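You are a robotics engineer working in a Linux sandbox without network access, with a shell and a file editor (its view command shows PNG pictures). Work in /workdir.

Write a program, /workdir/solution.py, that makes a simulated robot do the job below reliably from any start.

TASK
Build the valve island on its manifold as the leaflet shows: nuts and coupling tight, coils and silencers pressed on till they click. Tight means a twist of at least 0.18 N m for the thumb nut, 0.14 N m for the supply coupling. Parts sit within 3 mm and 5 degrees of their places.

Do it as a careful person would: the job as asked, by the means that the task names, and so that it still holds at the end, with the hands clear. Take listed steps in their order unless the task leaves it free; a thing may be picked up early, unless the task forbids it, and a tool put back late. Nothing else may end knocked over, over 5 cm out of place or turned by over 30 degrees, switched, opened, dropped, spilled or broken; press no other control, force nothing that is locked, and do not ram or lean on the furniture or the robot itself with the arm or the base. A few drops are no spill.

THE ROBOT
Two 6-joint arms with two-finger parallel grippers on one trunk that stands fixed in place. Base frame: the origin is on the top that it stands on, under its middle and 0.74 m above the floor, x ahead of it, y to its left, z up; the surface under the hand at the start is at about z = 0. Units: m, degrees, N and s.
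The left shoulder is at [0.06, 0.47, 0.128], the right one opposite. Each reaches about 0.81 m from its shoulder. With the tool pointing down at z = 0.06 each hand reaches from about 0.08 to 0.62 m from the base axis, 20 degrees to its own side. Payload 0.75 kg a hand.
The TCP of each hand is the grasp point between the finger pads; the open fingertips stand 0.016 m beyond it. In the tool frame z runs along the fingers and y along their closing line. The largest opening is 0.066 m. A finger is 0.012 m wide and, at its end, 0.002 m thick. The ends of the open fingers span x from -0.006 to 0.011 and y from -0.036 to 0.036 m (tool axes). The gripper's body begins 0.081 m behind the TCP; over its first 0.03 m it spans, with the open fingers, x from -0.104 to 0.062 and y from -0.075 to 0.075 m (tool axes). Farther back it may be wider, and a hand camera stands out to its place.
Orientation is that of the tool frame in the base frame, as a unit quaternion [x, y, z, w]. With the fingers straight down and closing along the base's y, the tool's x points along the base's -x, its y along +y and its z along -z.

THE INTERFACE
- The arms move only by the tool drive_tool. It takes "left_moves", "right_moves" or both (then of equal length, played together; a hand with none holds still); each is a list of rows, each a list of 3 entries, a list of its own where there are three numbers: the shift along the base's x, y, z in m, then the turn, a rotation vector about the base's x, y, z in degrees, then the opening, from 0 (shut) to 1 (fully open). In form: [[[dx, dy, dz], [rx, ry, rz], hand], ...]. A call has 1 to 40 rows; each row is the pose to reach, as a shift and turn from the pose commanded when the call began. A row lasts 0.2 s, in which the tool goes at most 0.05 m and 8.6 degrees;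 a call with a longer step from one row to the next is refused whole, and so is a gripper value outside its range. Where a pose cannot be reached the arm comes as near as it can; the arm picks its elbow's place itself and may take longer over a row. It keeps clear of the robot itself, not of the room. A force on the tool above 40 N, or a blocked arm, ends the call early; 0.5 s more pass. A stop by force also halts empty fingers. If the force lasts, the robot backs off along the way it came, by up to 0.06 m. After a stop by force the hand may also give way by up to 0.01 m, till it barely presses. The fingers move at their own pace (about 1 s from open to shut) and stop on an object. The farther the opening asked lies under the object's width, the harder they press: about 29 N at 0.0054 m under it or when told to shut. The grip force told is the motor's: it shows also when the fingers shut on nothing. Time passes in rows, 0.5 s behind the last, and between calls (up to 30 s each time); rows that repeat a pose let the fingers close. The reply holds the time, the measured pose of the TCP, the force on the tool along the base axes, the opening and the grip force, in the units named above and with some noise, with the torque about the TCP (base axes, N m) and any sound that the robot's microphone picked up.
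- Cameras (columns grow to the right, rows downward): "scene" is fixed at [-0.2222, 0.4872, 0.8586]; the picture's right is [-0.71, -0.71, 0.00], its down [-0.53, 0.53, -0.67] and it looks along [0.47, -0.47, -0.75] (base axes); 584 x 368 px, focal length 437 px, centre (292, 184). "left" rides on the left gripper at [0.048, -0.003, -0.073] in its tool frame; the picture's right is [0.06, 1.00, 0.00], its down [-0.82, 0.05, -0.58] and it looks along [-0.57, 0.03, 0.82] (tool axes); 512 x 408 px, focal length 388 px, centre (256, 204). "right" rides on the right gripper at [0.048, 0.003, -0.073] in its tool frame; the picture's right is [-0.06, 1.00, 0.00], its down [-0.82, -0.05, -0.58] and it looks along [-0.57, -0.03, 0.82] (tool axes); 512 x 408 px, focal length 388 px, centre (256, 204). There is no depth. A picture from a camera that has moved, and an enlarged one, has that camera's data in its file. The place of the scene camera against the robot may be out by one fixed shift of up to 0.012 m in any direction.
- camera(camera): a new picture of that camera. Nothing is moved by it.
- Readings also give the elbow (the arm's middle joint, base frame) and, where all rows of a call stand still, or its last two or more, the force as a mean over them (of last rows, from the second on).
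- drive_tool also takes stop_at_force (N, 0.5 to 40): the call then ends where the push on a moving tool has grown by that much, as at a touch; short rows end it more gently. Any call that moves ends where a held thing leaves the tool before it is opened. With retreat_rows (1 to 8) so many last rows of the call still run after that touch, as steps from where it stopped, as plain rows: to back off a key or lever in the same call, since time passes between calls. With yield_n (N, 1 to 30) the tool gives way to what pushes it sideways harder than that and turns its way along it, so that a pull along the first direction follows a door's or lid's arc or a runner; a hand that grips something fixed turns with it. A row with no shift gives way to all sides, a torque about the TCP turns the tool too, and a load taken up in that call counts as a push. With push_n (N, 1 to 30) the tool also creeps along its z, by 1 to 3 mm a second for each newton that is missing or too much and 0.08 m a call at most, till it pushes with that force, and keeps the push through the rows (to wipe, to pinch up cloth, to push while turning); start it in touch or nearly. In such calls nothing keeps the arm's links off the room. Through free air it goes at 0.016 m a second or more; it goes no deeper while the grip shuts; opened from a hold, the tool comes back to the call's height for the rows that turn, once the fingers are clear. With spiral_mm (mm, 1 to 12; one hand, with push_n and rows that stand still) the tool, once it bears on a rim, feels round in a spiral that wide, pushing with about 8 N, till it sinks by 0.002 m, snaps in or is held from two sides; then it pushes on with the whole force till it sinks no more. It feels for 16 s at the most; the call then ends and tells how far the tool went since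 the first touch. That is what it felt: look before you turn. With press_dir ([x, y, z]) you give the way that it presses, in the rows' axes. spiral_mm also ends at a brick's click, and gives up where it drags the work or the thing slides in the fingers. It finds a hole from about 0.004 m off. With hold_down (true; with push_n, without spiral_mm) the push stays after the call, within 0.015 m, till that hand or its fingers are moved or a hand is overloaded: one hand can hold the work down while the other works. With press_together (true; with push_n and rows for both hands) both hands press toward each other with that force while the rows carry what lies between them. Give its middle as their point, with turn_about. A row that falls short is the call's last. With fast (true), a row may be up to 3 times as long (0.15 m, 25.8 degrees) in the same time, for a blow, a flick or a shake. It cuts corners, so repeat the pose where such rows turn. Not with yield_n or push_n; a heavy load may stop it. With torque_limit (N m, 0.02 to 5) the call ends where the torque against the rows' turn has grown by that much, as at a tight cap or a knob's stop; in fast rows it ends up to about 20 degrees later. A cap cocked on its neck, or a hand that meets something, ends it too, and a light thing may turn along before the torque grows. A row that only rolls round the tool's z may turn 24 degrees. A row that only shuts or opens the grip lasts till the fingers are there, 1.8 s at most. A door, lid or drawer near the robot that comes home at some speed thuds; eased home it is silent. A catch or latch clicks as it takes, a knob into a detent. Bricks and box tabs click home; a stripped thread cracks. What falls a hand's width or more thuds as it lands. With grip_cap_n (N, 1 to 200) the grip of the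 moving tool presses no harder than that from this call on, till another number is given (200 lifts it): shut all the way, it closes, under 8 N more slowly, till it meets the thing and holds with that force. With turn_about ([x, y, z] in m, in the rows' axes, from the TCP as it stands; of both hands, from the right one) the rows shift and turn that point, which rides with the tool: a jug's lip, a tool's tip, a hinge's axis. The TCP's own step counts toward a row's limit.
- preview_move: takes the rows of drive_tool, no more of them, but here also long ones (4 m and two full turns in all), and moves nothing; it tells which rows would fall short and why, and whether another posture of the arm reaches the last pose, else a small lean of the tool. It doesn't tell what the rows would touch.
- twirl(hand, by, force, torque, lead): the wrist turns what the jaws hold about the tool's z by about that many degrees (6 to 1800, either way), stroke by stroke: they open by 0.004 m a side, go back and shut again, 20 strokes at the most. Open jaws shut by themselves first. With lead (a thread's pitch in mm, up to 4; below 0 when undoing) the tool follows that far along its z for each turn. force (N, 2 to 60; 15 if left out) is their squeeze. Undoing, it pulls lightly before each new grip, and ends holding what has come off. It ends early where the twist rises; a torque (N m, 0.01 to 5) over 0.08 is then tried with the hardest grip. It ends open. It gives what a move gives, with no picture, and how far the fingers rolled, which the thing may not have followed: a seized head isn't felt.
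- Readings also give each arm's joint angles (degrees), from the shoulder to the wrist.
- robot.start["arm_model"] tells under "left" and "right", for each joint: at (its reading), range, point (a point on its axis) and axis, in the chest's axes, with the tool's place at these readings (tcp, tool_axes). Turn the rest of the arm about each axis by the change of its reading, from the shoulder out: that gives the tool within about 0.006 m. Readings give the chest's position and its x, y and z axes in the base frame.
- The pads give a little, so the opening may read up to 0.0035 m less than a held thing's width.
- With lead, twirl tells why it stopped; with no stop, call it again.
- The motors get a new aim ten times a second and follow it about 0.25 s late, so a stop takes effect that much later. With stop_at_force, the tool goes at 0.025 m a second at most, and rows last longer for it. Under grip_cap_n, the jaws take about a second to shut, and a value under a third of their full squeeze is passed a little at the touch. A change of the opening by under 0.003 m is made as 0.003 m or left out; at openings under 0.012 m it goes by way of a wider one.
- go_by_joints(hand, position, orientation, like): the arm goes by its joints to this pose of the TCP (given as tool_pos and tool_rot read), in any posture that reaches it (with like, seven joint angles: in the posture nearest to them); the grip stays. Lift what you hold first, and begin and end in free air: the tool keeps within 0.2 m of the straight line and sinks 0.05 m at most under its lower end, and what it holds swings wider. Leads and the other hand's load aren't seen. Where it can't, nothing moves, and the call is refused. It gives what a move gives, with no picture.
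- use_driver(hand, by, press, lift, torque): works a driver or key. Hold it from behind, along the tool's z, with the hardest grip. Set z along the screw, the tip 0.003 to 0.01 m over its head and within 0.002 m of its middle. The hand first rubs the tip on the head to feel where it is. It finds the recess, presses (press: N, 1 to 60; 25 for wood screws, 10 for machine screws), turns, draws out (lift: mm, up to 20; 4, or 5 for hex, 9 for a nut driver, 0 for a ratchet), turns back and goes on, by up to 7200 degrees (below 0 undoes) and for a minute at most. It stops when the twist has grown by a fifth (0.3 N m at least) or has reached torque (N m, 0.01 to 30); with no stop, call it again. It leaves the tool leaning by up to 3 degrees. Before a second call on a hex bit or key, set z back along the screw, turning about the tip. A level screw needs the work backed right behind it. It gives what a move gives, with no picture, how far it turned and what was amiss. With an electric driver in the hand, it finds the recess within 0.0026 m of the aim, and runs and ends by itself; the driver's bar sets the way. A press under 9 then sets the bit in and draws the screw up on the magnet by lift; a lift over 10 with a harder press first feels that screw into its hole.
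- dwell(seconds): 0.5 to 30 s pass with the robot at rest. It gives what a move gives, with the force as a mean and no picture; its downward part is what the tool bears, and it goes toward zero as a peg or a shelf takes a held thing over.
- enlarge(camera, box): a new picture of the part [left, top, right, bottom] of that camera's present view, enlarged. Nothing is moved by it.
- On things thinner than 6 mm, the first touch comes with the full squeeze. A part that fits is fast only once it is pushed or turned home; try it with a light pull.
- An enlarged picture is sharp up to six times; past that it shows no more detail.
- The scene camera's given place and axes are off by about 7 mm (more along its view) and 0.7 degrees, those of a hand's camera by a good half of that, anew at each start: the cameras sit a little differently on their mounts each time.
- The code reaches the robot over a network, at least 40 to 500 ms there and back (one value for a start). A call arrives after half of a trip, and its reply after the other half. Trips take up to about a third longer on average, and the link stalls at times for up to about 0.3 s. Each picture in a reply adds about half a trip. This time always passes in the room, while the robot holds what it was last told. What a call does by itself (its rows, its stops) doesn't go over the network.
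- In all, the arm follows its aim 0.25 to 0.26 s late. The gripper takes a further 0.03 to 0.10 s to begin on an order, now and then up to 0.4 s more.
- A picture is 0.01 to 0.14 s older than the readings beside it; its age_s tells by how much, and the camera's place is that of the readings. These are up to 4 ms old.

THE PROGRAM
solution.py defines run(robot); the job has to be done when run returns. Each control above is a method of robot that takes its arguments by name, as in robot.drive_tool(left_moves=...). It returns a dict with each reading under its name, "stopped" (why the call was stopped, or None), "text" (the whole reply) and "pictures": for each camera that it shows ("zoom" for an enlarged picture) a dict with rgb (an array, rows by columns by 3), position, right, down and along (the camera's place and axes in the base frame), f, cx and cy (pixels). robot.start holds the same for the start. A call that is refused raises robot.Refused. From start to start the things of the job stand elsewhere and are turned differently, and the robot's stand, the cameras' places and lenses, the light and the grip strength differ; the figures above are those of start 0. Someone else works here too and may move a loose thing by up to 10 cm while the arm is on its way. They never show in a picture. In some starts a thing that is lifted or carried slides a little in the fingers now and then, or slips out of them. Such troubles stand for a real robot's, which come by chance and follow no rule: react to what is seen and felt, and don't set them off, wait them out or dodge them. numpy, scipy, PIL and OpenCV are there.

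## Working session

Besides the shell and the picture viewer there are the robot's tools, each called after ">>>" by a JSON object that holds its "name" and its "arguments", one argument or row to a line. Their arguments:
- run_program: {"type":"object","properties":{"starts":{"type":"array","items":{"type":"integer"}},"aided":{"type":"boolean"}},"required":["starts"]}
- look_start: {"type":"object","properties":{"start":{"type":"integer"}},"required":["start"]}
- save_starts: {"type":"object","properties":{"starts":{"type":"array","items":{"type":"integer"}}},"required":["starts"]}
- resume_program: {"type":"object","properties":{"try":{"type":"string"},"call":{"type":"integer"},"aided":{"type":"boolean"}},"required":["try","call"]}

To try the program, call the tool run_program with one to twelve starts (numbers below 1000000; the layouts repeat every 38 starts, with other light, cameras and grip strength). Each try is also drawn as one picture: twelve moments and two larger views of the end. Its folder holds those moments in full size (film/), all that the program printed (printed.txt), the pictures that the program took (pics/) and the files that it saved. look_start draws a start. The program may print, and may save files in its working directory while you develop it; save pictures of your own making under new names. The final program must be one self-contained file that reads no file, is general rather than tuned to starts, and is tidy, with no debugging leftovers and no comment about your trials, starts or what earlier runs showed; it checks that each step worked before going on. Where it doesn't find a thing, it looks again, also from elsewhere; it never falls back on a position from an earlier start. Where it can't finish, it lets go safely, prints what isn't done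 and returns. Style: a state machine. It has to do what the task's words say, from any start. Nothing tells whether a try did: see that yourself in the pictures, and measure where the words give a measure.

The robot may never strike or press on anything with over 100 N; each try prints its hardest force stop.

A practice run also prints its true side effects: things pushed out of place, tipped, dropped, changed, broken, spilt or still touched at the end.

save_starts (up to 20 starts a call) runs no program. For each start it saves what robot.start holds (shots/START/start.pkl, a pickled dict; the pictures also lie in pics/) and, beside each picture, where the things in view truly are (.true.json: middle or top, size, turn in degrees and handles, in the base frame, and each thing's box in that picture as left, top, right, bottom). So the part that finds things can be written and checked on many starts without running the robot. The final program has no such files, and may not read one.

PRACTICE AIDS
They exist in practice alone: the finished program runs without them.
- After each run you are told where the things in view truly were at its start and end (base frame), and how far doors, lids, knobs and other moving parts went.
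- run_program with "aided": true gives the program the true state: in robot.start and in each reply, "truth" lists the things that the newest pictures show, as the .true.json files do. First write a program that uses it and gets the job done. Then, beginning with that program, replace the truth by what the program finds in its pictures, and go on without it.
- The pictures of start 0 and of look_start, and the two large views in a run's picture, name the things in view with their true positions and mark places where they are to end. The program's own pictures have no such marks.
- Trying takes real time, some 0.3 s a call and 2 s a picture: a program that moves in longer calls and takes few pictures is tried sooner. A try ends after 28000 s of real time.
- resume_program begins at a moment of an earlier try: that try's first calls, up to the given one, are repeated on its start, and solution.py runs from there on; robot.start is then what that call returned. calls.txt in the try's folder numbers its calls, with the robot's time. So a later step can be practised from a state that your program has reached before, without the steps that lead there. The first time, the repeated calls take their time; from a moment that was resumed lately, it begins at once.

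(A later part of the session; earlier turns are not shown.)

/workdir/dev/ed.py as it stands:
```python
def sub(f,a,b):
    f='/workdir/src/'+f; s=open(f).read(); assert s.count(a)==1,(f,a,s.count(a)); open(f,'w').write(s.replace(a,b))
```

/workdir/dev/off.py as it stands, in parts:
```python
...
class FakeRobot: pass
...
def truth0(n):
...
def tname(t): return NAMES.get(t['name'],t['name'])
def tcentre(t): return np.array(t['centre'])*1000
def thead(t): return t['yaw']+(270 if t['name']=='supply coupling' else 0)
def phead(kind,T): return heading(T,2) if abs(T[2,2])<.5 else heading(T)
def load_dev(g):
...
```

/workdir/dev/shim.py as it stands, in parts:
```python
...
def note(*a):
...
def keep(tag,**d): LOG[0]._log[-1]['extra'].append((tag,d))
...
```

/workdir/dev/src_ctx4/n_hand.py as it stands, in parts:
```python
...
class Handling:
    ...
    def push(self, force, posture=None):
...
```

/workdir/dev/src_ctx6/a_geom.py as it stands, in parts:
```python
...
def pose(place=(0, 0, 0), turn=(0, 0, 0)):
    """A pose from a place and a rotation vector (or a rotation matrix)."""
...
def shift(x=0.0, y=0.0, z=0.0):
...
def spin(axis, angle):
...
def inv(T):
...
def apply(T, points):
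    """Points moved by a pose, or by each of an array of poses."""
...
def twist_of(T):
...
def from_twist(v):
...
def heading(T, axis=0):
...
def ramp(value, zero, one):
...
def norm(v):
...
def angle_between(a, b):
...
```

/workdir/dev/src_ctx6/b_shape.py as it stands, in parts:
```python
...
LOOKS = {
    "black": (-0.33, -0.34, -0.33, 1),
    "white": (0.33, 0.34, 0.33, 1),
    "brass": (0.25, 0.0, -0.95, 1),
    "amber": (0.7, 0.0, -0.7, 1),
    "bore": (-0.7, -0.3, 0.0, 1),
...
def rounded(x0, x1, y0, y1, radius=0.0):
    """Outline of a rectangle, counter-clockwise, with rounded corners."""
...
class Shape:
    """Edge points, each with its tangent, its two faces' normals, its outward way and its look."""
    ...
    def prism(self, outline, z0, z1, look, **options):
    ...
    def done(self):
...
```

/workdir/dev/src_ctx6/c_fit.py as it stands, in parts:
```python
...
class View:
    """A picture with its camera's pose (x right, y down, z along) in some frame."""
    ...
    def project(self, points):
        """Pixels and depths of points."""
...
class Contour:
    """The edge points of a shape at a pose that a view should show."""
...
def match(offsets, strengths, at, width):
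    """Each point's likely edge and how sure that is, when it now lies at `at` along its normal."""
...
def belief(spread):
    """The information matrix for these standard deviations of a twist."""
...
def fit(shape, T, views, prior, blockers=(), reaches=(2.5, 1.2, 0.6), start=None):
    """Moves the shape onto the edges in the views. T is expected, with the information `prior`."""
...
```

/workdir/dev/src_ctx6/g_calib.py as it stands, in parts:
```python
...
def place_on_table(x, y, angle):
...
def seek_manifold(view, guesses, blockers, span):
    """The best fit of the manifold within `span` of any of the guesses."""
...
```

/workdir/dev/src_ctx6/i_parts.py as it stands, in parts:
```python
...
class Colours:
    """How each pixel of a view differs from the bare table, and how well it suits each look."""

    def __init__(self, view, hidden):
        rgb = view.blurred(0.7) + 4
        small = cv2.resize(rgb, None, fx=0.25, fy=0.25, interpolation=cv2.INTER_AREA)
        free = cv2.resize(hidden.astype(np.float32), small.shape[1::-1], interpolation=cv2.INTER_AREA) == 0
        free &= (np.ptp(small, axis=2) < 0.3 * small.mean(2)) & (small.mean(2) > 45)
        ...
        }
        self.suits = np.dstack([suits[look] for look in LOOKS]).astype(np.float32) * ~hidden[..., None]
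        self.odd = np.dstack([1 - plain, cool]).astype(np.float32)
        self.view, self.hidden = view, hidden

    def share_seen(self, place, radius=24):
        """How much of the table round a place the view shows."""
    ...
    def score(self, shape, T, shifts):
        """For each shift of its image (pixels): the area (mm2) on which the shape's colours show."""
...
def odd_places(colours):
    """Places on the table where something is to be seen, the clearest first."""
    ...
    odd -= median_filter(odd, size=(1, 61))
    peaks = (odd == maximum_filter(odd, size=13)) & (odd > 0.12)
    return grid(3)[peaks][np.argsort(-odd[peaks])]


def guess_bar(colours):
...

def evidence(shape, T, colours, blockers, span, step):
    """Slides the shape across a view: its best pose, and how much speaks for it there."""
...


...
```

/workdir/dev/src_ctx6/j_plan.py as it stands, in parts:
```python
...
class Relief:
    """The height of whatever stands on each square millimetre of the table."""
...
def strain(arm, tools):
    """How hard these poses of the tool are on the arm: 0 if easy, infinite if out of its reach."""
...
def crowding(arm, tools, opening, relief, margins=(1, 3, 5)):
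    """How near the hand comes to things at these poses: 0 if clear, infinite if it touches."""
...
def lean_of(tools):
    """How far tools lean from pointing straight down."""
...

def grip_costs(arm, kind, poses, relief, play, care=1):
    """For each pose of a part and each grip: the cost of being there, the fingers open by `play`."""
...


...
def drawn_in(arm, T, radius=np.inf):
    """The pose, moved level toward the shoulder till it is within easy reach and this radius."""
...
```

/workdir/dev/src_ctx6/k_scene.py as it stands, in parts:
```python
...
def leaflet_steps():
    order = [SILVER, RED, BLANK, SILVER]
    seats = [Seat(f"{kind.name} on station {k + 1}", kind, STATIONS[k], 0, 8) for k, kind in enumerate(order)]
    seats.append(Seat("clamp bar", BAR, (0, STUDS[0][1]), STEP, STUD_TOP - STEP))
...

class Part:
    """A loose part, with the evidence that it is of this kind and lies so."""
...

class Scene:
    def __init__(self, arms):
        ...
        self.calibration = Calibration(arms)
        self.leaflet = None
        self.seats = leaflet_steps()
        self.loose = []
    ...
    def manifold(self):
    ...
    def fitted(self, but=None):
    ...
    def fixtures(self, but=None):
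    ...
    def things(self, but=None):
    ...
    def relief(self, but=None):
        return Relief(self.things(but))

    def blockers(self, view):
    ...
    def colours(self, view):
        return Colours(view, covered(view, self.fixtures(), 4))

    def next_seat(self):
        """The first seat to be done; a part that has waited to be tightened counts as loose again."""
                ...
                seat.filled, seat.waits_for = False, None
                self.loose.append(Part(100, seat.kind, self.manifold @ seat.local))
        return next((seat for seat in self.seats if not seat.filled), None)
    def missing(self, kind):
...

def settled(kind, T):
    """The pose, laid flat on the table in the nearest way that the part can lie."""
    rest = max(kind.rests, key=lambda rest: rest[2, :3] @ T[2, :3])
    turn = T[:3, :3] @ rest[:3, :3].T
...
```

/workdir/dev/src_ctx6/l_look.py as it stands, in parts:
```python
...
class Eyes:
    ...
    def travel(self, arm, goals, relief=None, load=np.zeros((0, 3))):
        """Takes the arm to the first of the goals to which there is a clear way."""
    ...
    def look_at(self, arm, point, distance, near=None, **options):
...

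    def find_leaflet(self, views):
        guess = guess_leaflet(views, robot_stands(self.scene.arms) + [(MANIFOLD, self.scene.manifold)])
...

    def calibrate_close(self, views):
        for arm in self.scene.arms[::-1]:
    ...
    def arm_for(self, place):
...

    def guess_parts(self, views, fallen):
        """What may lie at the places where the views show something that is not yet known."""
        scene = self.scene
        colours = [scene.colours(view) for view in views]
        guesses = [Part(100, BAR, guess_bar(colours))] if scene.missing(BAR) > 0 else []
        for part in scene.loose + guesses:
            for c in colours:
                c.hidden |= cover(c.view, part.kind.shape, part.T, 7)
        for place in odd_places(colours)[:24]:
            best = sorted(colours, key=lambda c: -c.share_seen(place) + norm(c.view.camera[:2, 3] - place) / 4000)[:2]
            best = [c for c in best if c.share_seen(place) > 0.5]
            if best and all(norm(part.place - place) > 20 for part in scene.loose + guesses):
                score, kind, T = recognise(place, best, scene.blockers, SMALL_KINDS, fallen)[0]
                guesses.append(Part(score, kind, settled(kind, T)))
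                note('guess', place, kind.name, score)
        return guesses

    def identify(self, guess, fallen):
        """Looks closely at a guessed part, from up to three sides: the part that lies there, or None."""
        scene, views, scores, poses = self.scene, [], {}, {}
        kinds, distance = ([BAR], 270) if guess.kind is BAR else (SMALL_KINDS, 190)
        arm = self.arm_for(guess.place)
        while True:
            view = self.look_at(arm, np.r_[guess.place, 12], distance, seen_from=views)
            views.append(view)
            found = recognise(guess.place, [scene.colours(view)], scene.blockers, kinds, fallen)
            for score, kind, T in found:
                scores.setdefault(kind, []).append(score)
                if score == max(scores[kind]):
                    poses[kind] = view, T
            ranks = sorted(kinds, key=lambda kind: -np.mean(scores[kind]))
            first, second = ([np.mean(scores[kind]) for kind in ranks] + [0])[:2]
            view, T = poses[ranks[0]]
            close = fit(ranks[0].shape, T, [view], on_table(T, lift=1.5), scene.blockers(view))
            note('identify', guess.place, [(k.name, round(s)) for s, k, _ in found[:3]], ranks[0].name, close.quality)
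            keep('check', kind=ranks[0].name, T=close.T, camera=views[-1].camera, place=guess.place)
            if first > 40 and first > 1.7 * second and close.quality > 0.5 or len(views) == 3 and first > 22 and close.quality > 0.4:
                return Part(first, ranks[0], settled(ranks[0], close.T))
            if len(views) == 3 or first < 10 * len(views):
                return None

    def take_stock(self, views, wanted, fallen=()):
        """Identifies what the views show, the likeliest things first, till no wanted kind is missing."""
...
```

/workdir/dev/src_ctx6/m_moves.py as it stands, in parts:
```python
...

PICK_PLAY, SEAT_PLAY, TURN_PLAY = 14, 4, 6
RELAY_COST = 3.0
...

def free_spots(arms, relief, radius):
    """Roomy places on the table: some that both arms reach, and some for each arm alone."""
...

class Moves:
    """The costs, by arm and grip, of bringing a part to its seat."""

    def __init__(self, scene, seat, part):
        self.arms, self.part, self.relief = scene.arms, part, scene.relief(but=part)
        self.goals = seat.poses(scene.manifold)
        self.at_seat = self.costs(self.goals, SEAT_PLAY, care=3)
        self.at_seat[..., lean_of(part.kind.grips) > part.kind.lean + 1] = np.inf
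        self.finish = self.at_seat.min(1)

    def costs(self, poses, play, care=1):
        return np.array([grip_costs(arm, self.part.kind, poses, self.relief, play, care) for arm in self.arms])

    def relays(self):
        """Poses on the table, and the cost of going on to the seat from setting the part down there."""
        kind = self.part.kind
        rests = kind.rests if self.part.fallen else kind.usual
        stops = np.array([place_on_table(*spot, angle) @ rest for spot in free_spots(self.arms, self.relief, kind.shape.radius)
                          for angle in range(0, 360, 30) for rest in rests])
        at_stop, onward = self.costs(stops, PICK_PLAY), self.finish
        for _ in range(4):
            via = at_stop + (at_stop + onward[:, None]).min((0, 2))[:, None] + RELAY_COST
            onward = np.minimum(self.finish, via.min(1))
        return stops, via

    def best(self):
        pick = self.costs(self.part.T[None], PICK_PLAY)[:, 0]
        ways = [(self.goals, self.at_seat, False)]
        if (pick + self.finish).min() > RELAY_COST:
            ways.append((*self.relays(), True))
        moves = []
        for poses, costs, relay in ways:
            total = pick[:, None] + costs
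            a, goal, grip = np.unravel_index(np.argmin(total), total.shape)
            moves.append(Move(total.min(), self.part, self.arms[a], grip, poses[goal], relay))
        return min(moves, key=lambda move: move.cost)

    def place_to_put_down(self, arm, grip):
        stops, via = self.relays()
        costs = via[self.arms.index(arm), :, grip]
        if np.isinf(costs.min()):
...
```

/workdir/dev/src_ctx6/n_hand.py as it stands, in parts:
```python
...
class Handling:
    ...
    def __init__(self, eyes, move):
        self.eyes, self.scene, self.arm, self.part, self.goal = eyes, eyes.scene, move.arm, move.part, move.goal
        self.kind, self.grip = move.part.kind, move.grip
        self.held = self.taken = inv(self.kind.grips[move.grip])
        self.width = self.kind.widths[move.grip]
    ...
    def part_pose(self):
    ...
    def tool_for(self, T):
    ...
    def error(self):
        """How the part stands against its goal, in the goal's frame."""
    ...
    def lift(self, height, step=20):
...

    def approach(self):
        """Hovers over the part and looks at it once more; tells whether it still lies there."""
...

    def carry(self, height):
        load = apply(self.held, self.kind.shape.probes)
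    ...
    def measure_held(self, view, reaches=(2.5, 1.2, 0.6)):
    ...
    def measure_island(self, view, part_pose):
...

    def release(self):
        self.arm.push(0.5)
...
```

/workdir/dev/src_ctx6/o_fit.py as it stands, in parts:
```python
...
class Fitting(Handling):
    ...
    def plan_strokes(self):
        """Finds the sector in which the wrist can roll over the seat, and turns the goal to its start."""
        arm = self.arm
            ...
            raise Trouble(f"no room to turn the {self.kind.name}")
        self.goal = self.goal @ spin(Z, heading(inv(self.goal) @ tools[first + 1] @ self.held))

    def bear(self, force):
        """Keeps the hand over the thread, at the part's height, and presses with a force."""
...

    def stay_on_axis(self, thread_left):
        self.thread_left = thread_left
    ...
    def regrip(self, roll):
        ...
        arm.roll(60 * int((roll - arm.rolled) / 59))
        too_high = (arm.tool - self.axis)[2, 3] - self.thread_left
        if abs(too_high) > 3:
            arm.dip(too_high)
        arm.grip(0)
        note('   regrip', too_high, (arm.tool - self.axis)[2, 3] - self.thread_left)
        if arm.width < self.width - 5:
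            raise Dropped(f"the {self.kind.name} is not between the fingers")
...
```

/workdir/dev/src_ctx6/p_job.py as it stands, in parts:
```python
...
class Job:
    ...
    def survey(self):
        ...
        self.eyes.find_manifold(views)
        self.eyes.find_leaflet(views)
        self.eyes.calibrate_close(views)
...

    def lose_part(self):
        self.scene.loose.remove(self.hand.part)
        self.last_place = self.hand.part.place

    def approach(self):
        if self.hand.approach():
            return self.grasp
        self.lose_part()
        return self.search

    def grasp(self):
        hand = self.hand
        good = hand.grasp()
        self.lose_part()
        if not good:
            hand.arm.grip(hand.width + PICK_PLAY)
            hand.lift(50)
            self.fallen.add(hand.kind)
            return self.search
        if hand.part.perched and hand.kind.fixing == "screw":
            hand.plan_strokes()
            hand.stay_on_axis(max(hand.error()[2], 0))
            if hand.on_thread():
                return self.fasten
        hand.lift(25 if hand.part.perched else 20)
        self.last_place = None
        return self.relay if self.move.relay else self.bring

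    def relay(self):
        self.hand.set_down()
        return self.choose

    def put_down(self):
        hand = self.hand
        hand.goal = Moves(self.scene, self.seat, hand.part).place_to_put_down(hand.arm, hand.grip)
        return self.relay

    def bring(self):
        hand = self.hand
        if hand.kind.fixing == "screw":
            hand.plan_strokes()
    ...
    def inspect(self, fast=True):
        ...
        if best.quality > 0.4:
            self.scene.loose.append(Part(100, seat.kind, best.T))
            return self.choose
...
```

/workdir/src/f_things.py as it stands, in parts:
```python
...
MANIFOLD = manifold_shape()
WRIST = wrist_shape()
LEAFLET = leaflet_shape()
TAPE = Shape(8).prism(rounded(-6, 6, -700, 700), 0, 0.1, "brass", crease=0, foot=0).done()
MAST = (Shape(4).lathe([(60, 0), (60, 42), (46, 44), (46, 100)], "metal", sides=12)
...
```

```bash
cd /workdir/dev; python3 - <<'E'
from ed import sub
sub('f_things.py','''TAPE = Shape(8).prism(rounded(-6, 6, -700, 700), 0, 0.1, "brass", crease=0, foot=0).done()''','''TAPE = Shape(8).prism(rounded(-6, 6, -1200, 1200), 0, 0.1, "brass", crease=0).done()''')
s=open('../src/i_parts.py').read()
a=s.index('def evidence(')
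s=s[:a]+'''def evidence(shape, T, colours, blockers, moves=np.zeros((1, 3))):
    """How much in a view speaks for the shape at T, for each of these moves along the table."""
    view = colours.view
    c = Contour(shape, T, view, blockers, most=120)
    if len(c.index) < 10:
        return np.zeros(len(moves))
    scale, middle = np.median(c.scale), apply(T, shape.middle)
    shifts = view.project(middle + moves)[0] - view.project(middle)[0]
    response = c.response(c.pixels[:, None] + shifts, max(1.0, round(3.6 * scale) / 2) if len(moves) > 1 else 1.0)
    edges = (c.weight * np.where(c.look[:, 3] > 0, 1, 0.6)) @ (response - 0.3) * 5 / scale
    return edges + colours.score(shape, T, shifts) / 25


def slid_along(shape, T, colours, blockers, span):
    """The shape, slid along the table to where the views speak for it most: that much, and its pose."""
    steps = np.arange(-span, span + 1, 3)
    moves = np.stack(np.meshgrid(steps, steps, 0), -1).reshape(-1, 3)
    scores = [evidence(shape, T, c, blockers(c.view), moves).reshape(len(steps), -1) for c in colours]
    total = np.mean([maximum_filter(score, 3) + 0.2 * score for score in scores], axis=0)
    return total.max(), pose(moves[np.argmax(total)]) @ T


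def on_table(T, spread=10.0, lift=1.0):
    """The information on the pose of a part that rests on the table."""
    A = np.kron(np.eye(2), T[:3, :3])
    return A.T @ belief([spread, spread, lift, 0.7, 0.7, 15]) @ A


def settled(kind, T):
    """The pose, laid flat on the table in the nearest way that the part can lie."""
    rest = max(kind.rests, key=lambda rest: rest[2, :3] @ T[2, :3])
    turn = T[:3, :3] @ rest[:3, :3].T
    angle = np.degrees(np.arctan2(turn[1, 0] - turn[0, 1], turn[0, 0] + turn[1, 1]))
    return place_on_table(*apply(T, kind.shape.middle)[:2], angle) @ rest


class Part:
    """A loose part, with the evidence that it is of this kind and lies so, and the share of its
    edges that showed. Of a vague part little more than its place is known."""

    def __init__(self, kind, T, evidence=100.0, quality=1.0):
        self.kind, self.T, self.evidence, self.quality = kind, T, evidence, quality
        self.confirmed = self.vague = False
        self.barred = set()    # (arm, grip) with which it could not be taken

    @property
    def place(self):
        return apply(self.T, self.kind.shape.middle)[:2]

    @property
    def fallen(self):
        return all(rest[2, :3] @ self.T[2, :3] < 0.99 for rest in self.kind.usual)

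    @property
    def perched(self):
        return apply(self.T, self.kind.shape.corners)[:, 2].min() > 8

    def lies_like(self, other):
        axes = [2] if self.kind.round else [2, 1] if self.kind.period == 360 else []
        return self.kind is other.kind and all(angle_between(self.T[:3, k], other.T[:3, k]) < 25 for k in axes)


def weigh(kind, T, colours, blockers):
    """Fits a part near this pose to each view by itself, as their cameras are a little out."""
    fits, scores = [], []
    for c in colours:
        start = slid_along(kind.shape, T, [c], blockers, 3)[1]
        fits.append(fit(kind.shape, T, [c.view], on_table(T, 4), blockers(c.view), (4, 2.5, 1.2, 0.7), start))
        scores.append(evidence(kind.shape, fits[-1].T, c, blockers(c.view))[0])
    return Part(kind, settled(kind, fits[np.argmax(scores)].T), np.mean(scores), np.mean([f.quality for f in fits]))


def recognise(place, colours, blockers, kinds, fallen=()):
    """The parts that may lie near this place, the likeliest first. The kinds in `fallen` may lie in any way."""
    found = []
    for kind in kinds:
        rests = kind.rests if kind in fallen else kind.usual
        for rest in rests:
            angles = range(0, kind.period if abs(rest[2, 2]) > 0.99 else 360, 4 if kind is BAR else 20)
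            tries = [slid_along(kind.shape, shift(*place) @ spin(Z, angle) @ rest, colours, blockers, 18) for angle in angles]
            tries.sort(key=lambda item: -item[0])
            found += [weigh(kind, T, colours, blockers) for _, T in tries[:3 if len(rests) == 1 else 2]]
    return sorted(found, key=lambda part: -part.evidence)
'''
open('../src/i_parts.py','w').write(s)
sub('i_parts.py','''    """How each pixel of a view differs from the bare table, and how well it suits each look."""

    def __init__(self, view, hidden):
''','''    """How each pixel of a view differs from the bare table, and how well it suits each look.
    Nothing tells where it is `hidden`, only colours tell before `black` things, and yellow tells
    nothing on the `tape`."""

    def __init__(self, view, hidden, black, tape):
''')
sub('i_parts.py','''cv2.resize(hidden.astype(np.float32), small''','''cv2.resize((hidden | black).astype(np.float32), small''')
sub('i_parts.py','''        self.suits = np.dstack([suits[look] for look in LOOKS]).astype(np.float32) * ~hidden[..., None]
        self.odd = np.dstack([1 - plain, cool]).astype(np.float32)
''','''        telling = (~hidden * (1 - tape * warm * ramp(hue, 0.6, 0.68)))[..., None]
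        self.suits = np.dstack([suits[look] * (~black | (look in ("brass", "amber", "red", "blue"))) for look in LOOKS]) * telling
        self.odd = np.dstack([np.where(black, 1 - grey, 1 - plain), cool]) * telling
''')
# ---- scene
s=open('../src/k_scene.py').read()
s=s[:s.index('class Part:')]+s[s.index('class Scene:'):s.index('\n\ndef settled')]
open('../src/k_scene.py','w').write(s)
sub('k_scene.py','''        self.leaflet = None
''','''        self.leaflet = self.tape = None
''')
sub('k_scene.py','''        return Relief(self.things(but))
''','''        return Relief(self.things(but) + [(KEEP_CLEAR, shift(*arm.chain.shoulder[:2])) for arm in self.arms])
''')
sub('k_scene.py','''        return Colours(view, covered(view, self.fixtures(), 4))
''','''        mast, *stands = robot_stands(self.arms)
        hidden = covered(view, [mast, (DECK_BLOCK, self.manifold)] + self.fitted(), 4) | cover(view, LEAFLET, self.leaflet, 8)
        black = covered(view, stands + [(MANIFOLD, self.manifold)], 4)
        return Colours(view, hidden, black, cover(view, TAPE, self.tape, 6))
''')
sub('k_scene.py','''Part(100, seat.kind, self.manifold @ seat.local)''','''Part(seat.kind, self.manifold @ seat.local)''')
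sub('f_things.py','''WRIST = wrist_shape()
''','''DECK_BLOCK = Shape(8).prism(rounded(*BLOCK), 12.4, DECK + 10, "metal").done()
WRIST = wrist_shape()
''')
E
tail -30 ../src/k_scene.py
```

```text
    def fixtures(self, but=None):
        return robot_stands(self.arms) + [(MANIFOLD, self.manifold), (LEAFLET, self.leaflet)] + self.fitted(but)

    def things(self, but=None):
        return self.fixtures(but) + [(part.kind.shape, part.T) for part in self.loose + self.guesses if part is not but]

    def relief(self, but=None):
        return Relief(self.things(but) + [(KEEP_CLEAR, shift(*arm.chain.shoulder[:2])) for arm in self.arms])

    def blockers(self, view):
        return [own_fingers(view)] + [(shape, T, 1.5) for shape, T in [(MANIFOLD, self.manifold)] + self.fitted()]

    def colours(self, view):
        mast, *stands = robot_stands(self.arms)
        hidden = covered(view, [mast, (DECK_BLOCK, self.manifold)] + self.fitted(), 4) | cover(view, LEAFLET, self.leaflet, 8)
        black = covered(view, stands + [(MANIFOLD, self.manifold)], 4)
        return Colours(view, hidden, black, cover(view, TAPE, self.tape, 6))

    def next_seat(self):
        """The first seat to be done; a part that has waited to be tightened counts as loose again."""
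        for seat in self.seats:
            if seat.waits_for and seat.waits_for.filled:
                seat.filled, seat.waits_for = False, None
                self.loose.append(Part(seat.kind, self.manifold @ seat.local))
        return next((seat for seat in self.seats if not seat.filled), None)

    def missing(self, kind):
        needed = sum(seat.kind is kind and not seat.filled for seat in self.seats)
        return needed - sum(part.kind is kind for part in self.loose)
```

```bash
cd /workdir/dev; cat > t68.py <<'E'
from off import *
load_dev(globals())
import re
for r in (0,1,2,6,7):
    L=pickle.load(open(f'/workdir/runs/028_start{r}/log.pkl','rb')); N=open(f'/workdir/runs/028_start{r}/notes.txt').read().splitlines(); out=[]; name=None; first=False
    for l in N:
        m=re.match(r'(\d+) MOVE (.*?) (left|right)',l)
        if m: name=m.group(2).replace(' on station','').replace('valve','').replace('thumb ','').replace(' ','')[:9]; first=0
        m=re.match(r'(\d+) island (\S+) (\S+) \[(.*)\]',l)
        if m:
            first+=1
            if first==2:
                d=dict(L[int(m.group(1))]['extra'])['island']; c=apply(inv(d['camera'])@d['T'],MANIFOLD.point[::40])
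                sh=np.all(np.abs(c[:,:2])<c[:,2:]*[.62,.5],axis=-1).mean()
                out.append('%s %.2f q%.2f a%d'%(name,sh,float(m.group(2)),float(m.group(3))))
        if 'MISSED' in l: out[-1]+=' MISS'
    print(r,'; '.join(out))
E
python3 t68.py
```

```text
0 silver1 0.40 q0.84 a71; red2 0.43 q0.70 a205; blankingb 0.40 q0.60 a243; silver4 0.45 q0.47 a101; clampbar 0.50 q0.70 a125; nut1 0.33 q0.79 a125; nut2 0.25 q0.46 a71; coil1 0.24 q0.62 a191; coil2 0.49 q0.56 a254; coil4 0.48 q0.46 a138; silencer1 0.33 q0.62 a142; silencer2 0.26 q0.69 a178; supplycou 0.62 q0.75 a172
1 silver1 0.40 q0.87 a70; red2 0.34 q0.70 a197; blankingb 0.36 q0.66 a250; silver4 0.36 q0.70 a104; clampbar 0.48 q0.79 a107 MISS; nut1 0.33 q0.86 a134; nut2 0.25 q0.48 a61 MISS; nut2 0.24 q0.44 a54 MISS; coil1 0.52 q0.54 a152; coil2 0.49 q0.56 a214
2 silver1 0.34 q0.77 a69; red2 0.51 q0.73 a218; blankingb 0.55 q0.74 a249; silver4 0.36 q0.81 a128; clampbar 0.47 q0.83 a131; nut1 0.34 q0.75 a122; nut2 0.20 q0.49 a47; coil1 0.45 q0.64 a193; coil2 0.62 q0.67 a266; coil4 0.45 q0.43 a94; silencer1 0.33 q0.61 a157; silencer2 0.62 q0.55 a167; supplycou 0.27 q0.69 a163
6 silver1 0.43 q0.78 a115; red2 0.52 q0.73 a181; blankingb 0.47 q0.77 a204; silver4 0.36 q0.80 a102; clampbar 0.47 q0.74 a93; nut1 0.33 q0.83 a112; nut2 0.20 q0.84 a80; coil1 0.50 q0.53 a131; coil2 0.48 q0.57 a192; coil4 0.27 q0.63 a153
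7 silver1 0.36 q0.87 a59; red2 0.55 q0.73 a202; blankingb 0.34 q0.61 a200; silver4 0.52 q0.63 a189; clampbar 0.52 q0.78 a121; nut1 0.33 q0.83 a134
```

```bash
cd /workdir/dev; python3 - <<'E'
from ed import sub
def between(f,a,b,new):
    f='/workdir/src/'+f; s=open(f).read(); i=s.index(a); j=s.index(b,i) if b else len(s); open(f,'w').write(s[:i]+new+s[j:])
open('ed.py','a').write('''
def between(f,a,b,new):
    f='/workdir/src/'+f; s=open(f).read(); i=s.index(a); j=s.index(b,i) if b else len(s); open(f,'w').write(s[:i]+new+s[j:])
''')
between('l_look.py','    def find_leaflet','    def calibrate_close','''    def find_leaflet_and_tape(self, views):
        scene = self.scene
        things = robot_stands(scene.arms) + [(MANIFOLD, scene.manifold)]

        def refined(shape, guess):
            T = fit(shape, guess, views, belief([10, 10, 1, 0.1, 0.1, 3]), (), (12, 8, 5)).T
            return place_on_table(*T[:2, 3], heading(T))

        scene.leaflet = refined(LEAFLET, guess_leaflet(views, things))
        scene.tape = refined(TAPE, guess_tape(views, scene.fixtures()))

''')
between('l_look.py','    def guess_parts','    def take_stock','''    def guess_parts(self, views, fallen):
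        """What may lie at the places where the views show something that is not yet known."""
        scene = self.scene
        colours = [scene.colours(view) for view in views]
        guesses = [Part(BAR, guess_bar(colours))] if scene.missing(BAR) > 0 else []
        for part in scene.loose + guesses:
            for c in colours:
                c.hidden |= cover(c.view, part.kind.shape, part.T, 5)
        for place in odd_places(colours)[:24]:
            best = sorted(colours, key=lambda c: -c.share_seen(place) + norm(c.view.camera[:2, 3] - place) / 4000)[:2]
            best = [c for c in best if c.share_seen(place) > 0.4]
            if best and all(norm(part.place - place) > 18 for part in scene.loose + guesses):
                guesses.append(recognise(place, best, scene.blockers, SMALL_KINDS, fallen)[0])
                note('guess', place, guesses[-1].kind.name, guesses[-1].evidence)
        return guesses

    def identify(self, guess, fallen):
        """Looks closely at a guessed part, from up to three sides: the part that lies there, or None."""
        scene, views, colours = self.scene, [], []
        kinds, distance = ([BAR], 270) if guess.kind is BAR else (SMALL_KINDS, 190)
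        arm = self.arm_for(guess.place)
        while True:
            views.append(self.look_at(arm, np.r_[guess.place, 12], distance, seen_from=views))
            colours.append(scene.colours(views[-1]))
            part, *others = recognise(guess.place, colours, scene.blockers, kinds, fallen)
            other_kind = max((other.evidence for other in others if other.kind is not part.kind), default=0)
            other_pose = max((other.evidence for other in others if other.kind is part.kind and not other.lies_like(part)), default=0)
            note('identify', guess.place, part.kind.name, part.evidence, part.quality, other_kind, other_pose, 'up', part.T[2, :3])
            keep('check', kind=part.kind.name, T=part.T, camera=views[-1].camera, place=guess.place, mount=arm.mount, width=arm.width, n=len(views))
            clear = part.evidence > max(40, 1.5 * other_kind, other_pose + 8) and part.quality > 0.55
            if clear and len(views) > (part.kind in fallen):
                return part
            if part.evidence < 10 * len(views) - 5:
                return None
            if len(views) == 3:
                part.vague = part.confirmed = part.quality < 0.48
                return part if part.quality > 0.3 and part.evidence > (30 if part.vague else 22) else None

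''')
sub('p_job.py','self.eyes.find_leaflet(views)','self.eyes.find_leaflet_and_tape(views)')
sub('i_parts.py','''    peaks = (odd == maximum_filter(odd, size=13)) & (odd > 0.12)
''','''    peaks = (odd == maximum_filter(odd, size=13)) & (odd > 0.12) & within(*np.moveaxis(grid(3), -1, 0), TABLE, -25)
''')
# ---- planning
sub('j_plan.py','''def grip_costs(''','''def outlook(arm, tools, manifold):
    """The share of the manifold's edges that the hand's camera has before it at these poses."""
    c = apply(np.linalg.inv(tools @ arm.mount) @ manifold, MANIFOLD.point[::40])
    return np.all(np.abs(c[..., :2]) < c[..., 2:] * [0.62, 0.5], axis=-1).mean(-1)


def grip_costs(''')
between('m_moves.py','PICK_PLAY, SEAT','def free_spots','''# How much wider than the part the fingers stand; less play in picking has its cost.
TABLE_PLAY, SEAT_PLAY, TURN_PLAY = 14, 4, 6
PICK_PLAYS, PICK_COSTS = (TABLE_PLAY, 8, 5), (0, 3, 6)
RELAY_COST = 3.0


class Move:
    """Take `part` with this arm, grip and play to the pose `goal`, which is on the table if `relay`."""

    def __init__(self, cost, part, arm, grip, play, goal, relay):
        self.cost, self.part, self.arm, self.grip, self.play, self.goal, self.relay = cost, part, arm, grip, play, goal, relay


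''')
between('m_moves.py','class Moves:',None,'''class Moves:
    """The costs, by arm and grip, of bringing a part to its seat."""

    def __init__(self, scene, seat, part):
        kind = part.kind
        self.arms, self.part, self.relief = scene.arms, part, scene.relief(but=part)
        self.goals = seat.poses(scene.manifold)
        self.at_seat = self.costs(self.goals, SEAT_PLAY, care=3)
        self.at_seat[..., (lean_of(kind.grips) > kind.lean + 1) | (kind.grip_costs > 1.5)] = np.inf
        for arm, costs in zip(self.arms, self.at_seat):
            tools = shift(z=seat.entry) @ (self.goals[:, None] @ kind.grips)[np.isfinite(costs)]
            costs[np.isfinite(costs)] += 1.5 * ramp(outlook(arm, tools, scene.manifold), 0.5, 0.2)
        self.finish = self.at_seat.min(1)

    def costs(self, poses, play, care=1):
        return np.array([grip_costs(arm, self.part.kind, poses, self.relief, play, care) for arm in self.arms])

    def relays(self):
        """Poses on the table, and the cost of going on to the seat from setting the part down there."""
        part = self.part
        rests = [nearest_rest(part.kind, part.T)] if part.vague else part.kind.rests if part.fallen else part.kind.usual
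        stops = np.array([place_on_table(*spot, angle) @ rest for spot in free_spots(self.arms, self.relief, part.kind.shape.radius)
                          for angle in range(0, 360, 30) for rest in rests])
        at_stop, onward = self.costs(stops, TABLE_PLAY), self.finish
        for _ in range(4):
            via = at_stop + np.minimum((at_stop + onward[:, None]).min((0, 2)), 100)[:, None] + RELAY_COST
            onward = np.minimum(self.finish, via.min(1))
        return stops, via

    def best(self):
        picks = np.array([self.costs(self.part.T[None], play)[:, 0] + cost for play, cost in zip(PICK_PLAYS, PICK_COSTS)])
        for arm, grip in self.part.barred:
            picks[:, self.arms.index(arm), grip] = np.inf
        pick = picks.min(0)
        ways = [] if self.part.vague else [(self.goals, self.at_seat, False)]
        if self.part.vague or (pick + self.finish).min() > RELAY_COST:
            ways.append((*self.relays(), True))
        moves = []
        for poses, costs, relay in ways:
            total = pick[:, None] + costs
            a, goal, grip = np.unravel_index(np.argmin(total), total.shape)
            moves.append(Move(total.min(), self.part, self.arms[a], grip, PICK_PLAYS[picks[:, a, grip].argmin()], poses[goal], relay))
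        return min(moves, key=lambda move: move.cost)

    def place_to_put_down(self, arm, grip):
        stops, via = self.relays()
        costs = via[self.arms.index(arm), :, grip]
        if np.isinf(costs.min()):
            raise Trouble(f"no place to put the {self.part.kind.name} down")
        return stops[np.argmin(costs)]
''')
sub('i_parts.py','''def settled(kind, T):
    """The pose, laid flat on the table in the nearest way that the part can lie."""
    rest = max(kind.rests, key=lambda rest: rest[2, :3] @ T[2, :3])
''','''def nearest_rest(kind, T):
    return max(kind.rests, key=lambda rest: rest[2, :3] @ T[2, :3])


def settled(kind, T):
    """The pose, laid flat on the table in the nearest way that the part can lie."""
    rest = nearest_rest(kind, T)
''')
# ---- hand
sub('n_hand.py','''        self.kind, self.grip = move.part.kind, move.grip
''','''        self.kind, self.grip, self.play = move.part.kind, move.grip, move.play
''')
between('n_hand.py','    def approach(self):','    def carry(','''    def hover(self):
        """Takes the open fingers to just above the part, back along the tool if there is room."""
        arm, part = self.arm, self.part
        grasp = self.tool_for(part.T)
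        arm.drift, arm.opening = np.eye(4), min(self.width + self.play, OPEN)
        rise = apply(part.T, self.kind.shape.corners)[:, 2].max() + 12 - apply(grasp, fingers(round(arm.opening)).corners)[:, 2].min()
        way_back = np.array([grasp @ shift(z=share * rise / grasp[2, 2]) for share in (0.25, 0.5, 0.75, 1)])
        free = np.isfinite(strain(arm, way_back) + crowding(arm, way_back, arm.opening, self.scene.relief(but=part))).all()
        self.eyes.travel(arm, [way_back[-1]] * int(free) + [drawn_in(arm, shift(z=rise) @ grasp)])

    def sight_part(self):
        """Looks at the part once more; tells whether it still lies there."""
        arm, part, shape = self.arm, self.part, self.kind.shape
        view = arm.look()
        blockers = self.scene.blockers(view)
        if part.perched:
            self.measure_island(view, part.T)
            found = fit(shape, part.T, [view], belief([1.5] * 3 + [3] * 3), blockers[:1])
            part.T = found.T
            return found.quality > 0.35
        colours = self.scene.colours(view)
        start = slid_along(shape, part.T, [colours], self.scene.blockers, 9)[1]
        found = fit(shape, part.T, [view], on_table(part.T, 5, 1.5), blockers, (3.5, 2, 1.2), start)
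        note('hover', self.kind.name, evidence(shape, found.T, colours, blockers)[0], found.quality)
        keep('hover', kind=self.kind.name, T=found.T, camera=view.camera, mount=arm.mount, width=arm.width)
        if found.quality < 0.48 or evidence(shape, found.T, colours, blockers)[0] < 10:
            return part.confirmed
        close = arm.enlarge(view, apply(found.T, shape.corners))
        closer = fit(shape, found.T, [close], on_table(found.T, 5, 2), blockers, (1.5, 0.7, 0.4))
        T = closer.T if closer.quality > 0.4 else found.T
        note('   close', closer.quality, twist_of(inv(part.T) @ T))
        part.T = settled(self.kind, T)
        arm.drift = shift(z=(apply(part.T, shape.middle) - apply(T, shape.middle))[2])
        keep('hover', kind=self.kind.name, T=T, camera=close.camera, mount=arm.mount, width=arm.width)
        return True

    def reach_in(self):
        """Brings the open fingers round the part; tells whether they got there."""
        arm, grasp = self.arm, self.tool_for(self.part.T)
        if not arm.can_reach(grasp):
            note('CANNOT REACH')
            return False
        for _ in range(3):
            stop = arm.go(grasp, 10, stop_at_force=25)
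            gap = np.abs(twist_of(inv(grasp) @ arm.tool)[:3]).max()
            if stop or gap < 1.6:
                break
        note('reached', gap, stop)
        return gap < 3.5

    def grasp(self):
        """Centres the fingers on the part and shuts them; tells whether they stand as far apart as they should."""
        arm, part = self.arm, self.part
        view = arm.look()
        found = fit(self.kind.shape, part.T, [view], on_table(part.T, 1.5, 0.5), self.scene.blockers(view)[:1 if part.perched else None])
        keep('hover', kind=self.kind.name, T=found.T, camera=view.camera, mount=arm.mount, width=arm.width)
        T = found.T if found.quality > 0.48 else part.T
        note('between', found.quality, twist_of(inv(part.T) @ found.T), (inv(arm.tool) @ T - self.held)[:3, 3])
        for _ in range(4):
            if norm((self.part_pose - T)[:2, 3]) > (0.8 if self.kind.fixing == "screw" else 1.8):
                arm.nudge(self.held[:3, 3], T[:3, 3], 0)
        beside = twist_of(inv(arm.tool) @ T @ inv(self.held))
        arm.grip(0)
        note('gripped', arm.width, self.width, arm.reply[arm.name + '_gripper_force'], beside)
        self.held = self.taken = from_twist(beside * [1, 0, 1, 0, 1, 0]) @ self.held
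        if part.vague and self.holding:
            self.width = arm.width + 1
        return -5 < arm.width - self.width < 2

''')
between('n_hand.py','    def release(self):',None,'''    def release(self, play=SEAT_PLAY):
        self.arm.push(0.5)
        self.arm.grip(self.width + play)
        note('released', self.error())
        self.lift(25, 8)
        self.lift(30)

    def set_down(self):
        arm = self.arm
        self.carry(30)
        if not self.part.vague:
            self.measure_held(arm.look())
        arm.go(self.tool_for(shift(z=6) @ self.goal), 10)
        arm.go(shift(z=self.goal[2, 3] - 5 - self.part_pose[2, 3]) @ arm.tool, 4, free=False, hold=2)
        self.part.T, self.part.confirmed, self.part.barred = settled(self.kind, self.part_pose), False, set()
        self.release(TABLE_PLAY)
''')
# ---- job
between('p_job.py','    def lose_part(self):','    def put_down(self):','''    def lose_part(self):
        self.scene.loose.remove(self.hand.part)
        self.last_place = self.hand.part.place

    def approach(self):
        hand = self.hand
        hand.hover()
        if not hand.sight_part():
            self.lose_part()
            return self.search
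        if hand.reach_in():
            return self.grasp
        hand.part.barred.add((hand.arm, hand.grip))
        hand.lift(40)
        return self.choose

    def grasp(self):
        hand = self.hand
        good = hand.grasp()
        self.lose_part()
        if not good:
            hand.arm.grip(max(hand.width, hand.arm.width) + hand.play)
            hand.lift(50)
            self.fallen.add(hand.kind)
            return self.search
        if hand.part.perched and hand.kind.fixing == "screw":
            hand.plan_strokes()
            hand.stay_on_axis(max(hand.error()[2], 0))
            if hand.on_thread():
                return self.fasten
        hand.lift(25 if hand.part.perched else 20)
        self.last_place = None
        return self.relay if self.move.relay else self.bring

    def relay(self):
        part = self.hand.part
        self.hand.set_down()
        if part.vague:
            self.last_place = part.place
            return self.search
        self.scene.loose.append(part)
        return self.choose

''')
sub('p_job.py','Part(100, seat.kind, best.T)','Part(seat.kind, best.T)')
sub('o_fit.py','''        self.goal = self.goal @ spin(Z, heading(inv(self.goal) @ tools[first + 1] @ self.held))
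''','''        starts = tools[first + 1:max(first + 2, last - 40)]    # these leave a first stroke that catches the thread
        start = starts[np.argmax(outlook(arm, shift(z=self.seat.entry) @ starts, self.scene.manifold))]
        self.goal = self.goal @ spin(Z, heading(inv(self.goal) @ start @ self.held))
''')
sub('o_fit.py','and turns the goal to its start."""','''and turns the goal to the roll
        in it from which the camera sees most of the manifold."""''')
E
grep -n "PICK_PLAY\b" ../src/*.py; ./nt.sh 028_1 518 566 "STATE|TRUE|held|island" | head -50
```

```text
518 inspect thumb nut 2 0.7 0.7 [0.3 -0.3 -0.8 -2.4 2 12.6] (0.7 0.7 0.2 0.2 0.33)
518 MOVE thumb nut 1 left 6 0 False [282.5 28.4] [282.5 28.4 76]
525 gripped 24.5 26 33.1 [0.2 -0.5 -0.2 0.1 -0.1 0]
525 sector (-164 164)
526 pulled 0 [-1.3 0.9 -1.3 0.1 -1.2 178.3] (0 3 -19.20)
528 stroke 65.9 [0 2.5 -1.6 0.6 -1.1] 0 -0.09x 24.5 STOP
538 tighten (0.21x 0.15x 0.20x 0.19x 0.17x 0.23x 0.23x 0.23x 0.27x) 24.1
543    regrip 8.4 12.27
543 TROUBLE the thumb nut is not between the fingers
548 inspect thumb nut 1 0.6 0.8 [-0.1 -0.1 0 1.3 0.5 -2.5] (0.8 0.8 0.4 0.1 0.23)
548 MOVE thumb nut 1 left 4 0.1 False [282.1 28.6] [282.5 28.4 76]
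553 gripped 24.8 26 33.1 [-1.6 -0.7 -0.5 0.2 0 0]
553 sector (-164 164)
554 pulled 0 [1.3 0.5 -0.4 -0.2 2.6 142.4] (0.5 -2.2 -13.50)
556 stroke 2.5 [1.4 0.1 -1.3 -0.2 2.5] 0 -0.15x 24.5 STOP
561 tighten (0.07x 0.24x 0.28x 0.30x) 24.1
564 released [1.8 -0.5 0 -0.8 1.4 123]
```

```bash
cd /workdir/dev; python3 - <<'E'
from ed import sub,between
between('o_fit.py','    def bear(self, force):','    def stay_on_axis','''    def over_thread(self):
        """The posture in which the hand is over the thread, at the part's height."""
        return np.r_[self.arm.joints_for(shift(z=self.thread_left) @ self.axis)[:5], self.arm.q[5]]

    def bear(self, force):
        self.arm.push(force, self.over_thread(), 2)

''')
sub('o_fit.py','''        too_high = (arm.tool - self.axis)[2, 3] - self.thread_left
        if abs(too_high) > 3:
            arm.dip(too_high)
        arm.grip(0)
        note('   regrip', too_high, (arm.tool - self.axis)[2, 3] - self.thread_left)
''','''        for _ in range(3):
            if abs((arm.tool - self.axis)[2, 3] - self.thread_left) > 3:
                note('   off axis', (arm.tool - self.axis)[:3, 3], self.thread_left)
                arm.lag = np.zeros(6)
                arm.step(self.over_thread() - arm.q)
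        arm.grip(0)
        note('   regrip', (arm.tool - self.axis)[2, 3] - self.thread_left)
''')
E
cat > lay.py <<'E'
from off import *
load_dev(globals())
KINDS={k.name:k for k in SMALL_KINDS+[BAR]}
def start_of(n):
    r=FakeRobot(); r.start=pickle.load(open(f'/workdir/shots/{n}/start.pkl','rb')); return r
def find_man(n):
    r=start_of(n); arms=[Arm(r,h) for h in('left','right')]; p=r.start['pictures']['scene']; v=View(p,camera_in(p))
    g=[place_on_table(x,y,a) for x in range(230,380,50) for y in range(-90,91,60) for a in range(-102,-77,6)]
    f=seek_manifold(v,g,[],40); return place_on_table(*f.T[:2,3],heading(f.T)),f.quality
def tpose(t):
    k=KINDS[tname(t)]; rest=k.usual[0] if (t['tilt']>45 or len(k.usual)==1) else k.usual[1]
    return place_on_table(*tcentre(t)[:2],thead(t)-phead(k,rest))@rest
def layout(n):
    M=pickle.load(open('/workdir/dev/mans.pkl','rb'))
    r=start_of(n); sc=Scene([Arm(r,h) for h in('left','right')]); sc.calibration.manifold=M[n]
    sc.leaflet=place_on_table(580,0,-90)@shift(y=-96)
    for t in truth0(n):
        if t['name']=='leaflet': sc.leaflet=place_on_table(*tcentre(t)[:2],t['yaw'])@shift(y=-96)
        else: sc.loose.append(Part(KINDS[tname(t)],tpose(t)))
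    return sc
if __name__=='__main__':
    M={}
    for n in range(38):
        M[n],q=find_man(n); print(n,M[n][:2,3].round(),round(heading(M[n])),round(q,2),len(truth0(n)),end=' | ')
    pickle.dump(M,open('mans.pkl','wb'))
E
time python3 lay.py
```

```text
0 [290. -72.] -90 0.8 14 | 1 [301. -60.] -89 0.79 14 | 2 [301.  -5.] -91 0.76 14 | 3 [ 257. -122.] -89 0.73 13 | 4 [ 268. -115.] -92 0.53 13 | 5 [275.  35.] -89 0.72 13 | 6 [251.  29.] -90 0.39 14 | 7 [302. -80.] -90 0.78 13 | 8 [299.  33.] -89 0.79 13 | 9 [ 227. -144.] -91 0.41 14 | 10 [237. -31.] -90 0.75 14 | 11 [ 285. -132.] -91 0.53 14 | 12 [287. -62.] -90 0.6 14 | 13 [295.  -6.] -90 0.41 14 | 14 [290. -77.] -89 0.44 13 | 15 [282. -67.] -90 0.6 11 | 16 [297. -68.] -89 0.6 14 | 17 [299. 140.] -89 0.75 12 | 18 [269.  46.] -90 0.51 12 | 19 [274. -44.] -89 0.74 14 | 20 [ 262. -124.] -91 0.61 14 | 21 [309. 119.] -91 0.81 13 | 22 [278. 114.] -90 0.68 13 | 23 [294. 105.] -89 0.49 13 | 24 [ 275. -146.] -91 0.72 14 | 25 [ 293. -109.] -90 0.53 14 | 26 [ 223. -101.] -90 0.41 14 | 27 [306.  35.] -89 0.79 13 | 28 [ 246. -121.] -90 0.69 14 | 29 [280. -37.] -91 0.78 14 | 30 [245. -20.] -90 0.71 13 | 31 [246. -14.] -90 0.76 14 | 32 [301.   1.] -89 0.43 13 | 33 [245. -64.] -90 0.78 14 | 34 [ 319. -108.] -91 0.77 14 | 35 [325. 112.] -89 0.6 11 | 36 [ 212. -145.] -92 0.48 14 | 37 [300. -67.] -90 0.58 13 | 
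real	1m4.474s
user	0m47.426s
sys	0m10.786s
```

```bash
cd /workdir/dev; cat > t69.py <<'E'
from lay import *
note=lambda *a:None
def plan(n):
    sc=layout(n); out=[]; k=0
    while True:
        seat=sc.next_seat()
        if seat is None: break
        ms=[Moves(sc,seat,p).best() for p in sc.loose if p.kind is seat.kind]
        if not ms: seat.filled=True; continue
        m=min(ms,key=lambda m:m.cost-100*m.part.perched); k+=1; seat.attempts+=1
        if m.cost>12 or m.play<14 or seat.attempts>2: out.append('%s %s c%.0f p%d %s'%(seat.name[:6]+seat.name[-1],m.arm.name[0],m.cost,m.play,m.part.place.astype(int).tolist()))
        if np.isinf(m.cost) or seat.attempts>5: sc.loose.remove(m.part); seat.filled=True; continue
        if m.relay: m.part.T=m.goal
        else:
            if seat.kind.fixing=='screw':
                try: Fitting(Eyes(sc),m,seat).plan_strokes()
                except Trouble as e: out.append(str(e))
            sc.loose.remove(m.part); seat.filled=True
    print(n,k,'; '.join(out),flush=True)
import lay; lay.note=note
for n in range(int(sys.argv[1]),38,2): plan(n)
E
export OMP_NUM_THREADS=1 OPENBLAS_NUM_THREADS=1; time (python3 t69.py 0 > o0.txt 2>&1 & python3 t69.py 1 > o1.txt 2>&1; wait); sort -n o0.txt o1.txt | grep -v sector | cut -c1-260
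```

```text
                                                                  ^^^^^^^
                                                                  ^^^^^^^
                                                   ~~~~~^^^^^^^^
                                                   ~~~~~^^^^^^^^
                                               ~~~~~^^^
                                               ~~~~~^^^
                                           ~~~~^^^
                                           ~~~~^^^
    def phead(kind,T): return heading(T,2) if abs(T[2,2])<.5 else heading(T)
    def phead(kind,T): return heading(T,2) if abs(T[2,2])<.5 else heading(T)
    else: sc.loose.append(Part(KINDS[tname(t)],tpose(t)))
    else: sc.loose.append(Part(KINDS[tname(t)],tpose(t)))
    for n in range(int(sys.argv[1]),38,2): plan(n)
    for n in range(int(sys.argv[1]),38,2): plan(n)
    return place_on_table(*tcentre(t)[:2],thead(t)-phead(k,rest))@rest
    return place_on_table(*tcentre(t)[:2],thead(t)-phead(k,rest))@rest
    sc=layout(n); out=[]; k=0
    sc=layout(n); out=[]; k=0
  File "/workdir/dev/lay.py", line 12, in tpose
  File "/workdir/dev/lay.py", line 12, in tpose
  File "/workdir/dev/lay.py", line 19, in layout
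  File "/workdir/dev/lay.py", line 19, in layout
  File "/workdir/dev/off.py", line 53, in phead
  File "/workdir/dev/off.py", line 53, in phead
  File "/workdir/dev/t69.py", line 21, in <module>
  File "/workdir/dev/t69.py", line 21, in <module>
  File "/workdir/dev/t69.py", line 4, in plan
  File "/workdir/dev/t69.py", line 4, in plan
NameError: name 'heading' is not defined
NameError: name 'heading' is not defined
Traceback (most recent call last):
Traceback (most recent call last):
real	0m4.431s
user	0m5.223s
sys	0m0.205s
```

```bash
cd /workdir/dev; sed -i 's/^KINDS=/import off; off.heading=heading\nKINDS=/' lay.py; export OMP_NUM_THREADS=1 OPENBLAS_NUM_THREADS=1; time (python3 t69.py 0 > o0.txt 2>&1 & python3 t69.py 1 > o1.txt 2>&1; wait); cat o0.txt o1.txt | grep -E "^[0-9]|Error" | sort -n | cut -c1-260
```

```text
Still running in the background as job /tmp/bash_jobs.1000/ba5ab76e58bd (pid 9205).
```

```bash
cd /workdir/dev; cat o0.txt o1.txt | grep -E "^[0-9]|Error" | sort -n | cut -c1-260; top -bn1 | head -12 | tail -6
```

```text
0 21 
1 21 silenc2 r c0 p14 [120, -40]
2 20 silenc1 l c0 p14 [120, -40]; silenc2 r c0 p14 [120, -40]
3 21 silenc2 r c19 p14 [354, -125]; silenc2 r c0 p14 [100, -70]; supplyg l c0 p14 [140, 50]
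4 27 clamp r l c103 p14 [52, 255]; clamp r l c103 p14 [270, 200]; clamp r l c103 p14 [270, 200]; clamp r l c103 p14 [270, 200]; clamp r l c103 p14 [270, 200]; clamp r l c103 p14 [270, 200]; silenc1 r c0 p14 [100, -70]; silenc2 r c22 p14 [201, -234]; silenc2 r 
5 20 supplyg l c0 p14 [150, -40]
6 21 silenc1 l c0 p14 [100, -70]; silenc2 r c19 p14 [78, -327]; silenc2 r c0 p14 [100, -70]
7 20 silenc1 l c1 p14 [120, -40]; silenc2 r c0 p14 [120, -40]
8 20 silenc2 r c0 p14 [370, -240]
9 21 silver4 r c16 p14 [174, -141]; supplyg l c0 p14 [130, 70]
10 18 silenc1 l c0 p14 [100, -70]; silenc2 l cinf p14 [173, 47]
11 24 silenc1 r c0 p14 [120, -40]; silenc2 r c13 p14 [184, -229]; silenc2 r c0 p14 [120, -120]; supplyg r c12 p14 [193, -417]; supplyg l c0 p14 [120, 20]
12 21 silenc2 r c0 p14 [120, 20]
13 19 silenc2 r c0 p14 [120, -40]
14 19 
15 17 silenc1 l c0 p14 [110, 50]; silenc2 r c0 p14 [120, 20]
16 23 silenc2 r c0 p14 [120, -40]; supplyg l c0 p14 [120, -40]
17 19 silenc2 l c0 p14 [120, -40]
18 17 silenc2 l c12 p14 [372, 15]; silenc2 r c0 p14 [100, -70]
19 22 silenc1 l c0 p14 [390, 250]; silenc2 r c0 p14 [100, -70]; supplyg l c0 p14 [390, 250]
20 26 clamp r l c103 p14 [268, 205]; clamp r l c103 p14 [260, 190]; clamp r l c103 p14 [260, 190]; clamp r l c103 p14 [260, 190]; clamp r l c103 p14 [260, 190]; clamp r l c103 p14 [260, 190]; coil o4 l cinf p14 [328, -175]; silenc2 r c20 p14 [355, -35]; silenc
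  PID USER      PR  NI    VIRT    RES    SHR S  %CPU  %MEM     TIME+ COMMAND
 9210 agent     20   0  547308 227072  55952 R  97.0   5.6   7:56.64 python3.13
 9209 agent     20   0  559656 239544  56012 R  82.5   5.9   8:02.88 python3.13
  442 root      20   0   34856  18684   5436 S   4.9   0.5   5:04.44 python3.13
 7901 root      20   0       0      0      0 I   4.9   0.0   0:06.04 kdamond.0
    1 root      10 -10   66292  14504  10196 S   0.0   0.4   2:03.81 process_a+
```

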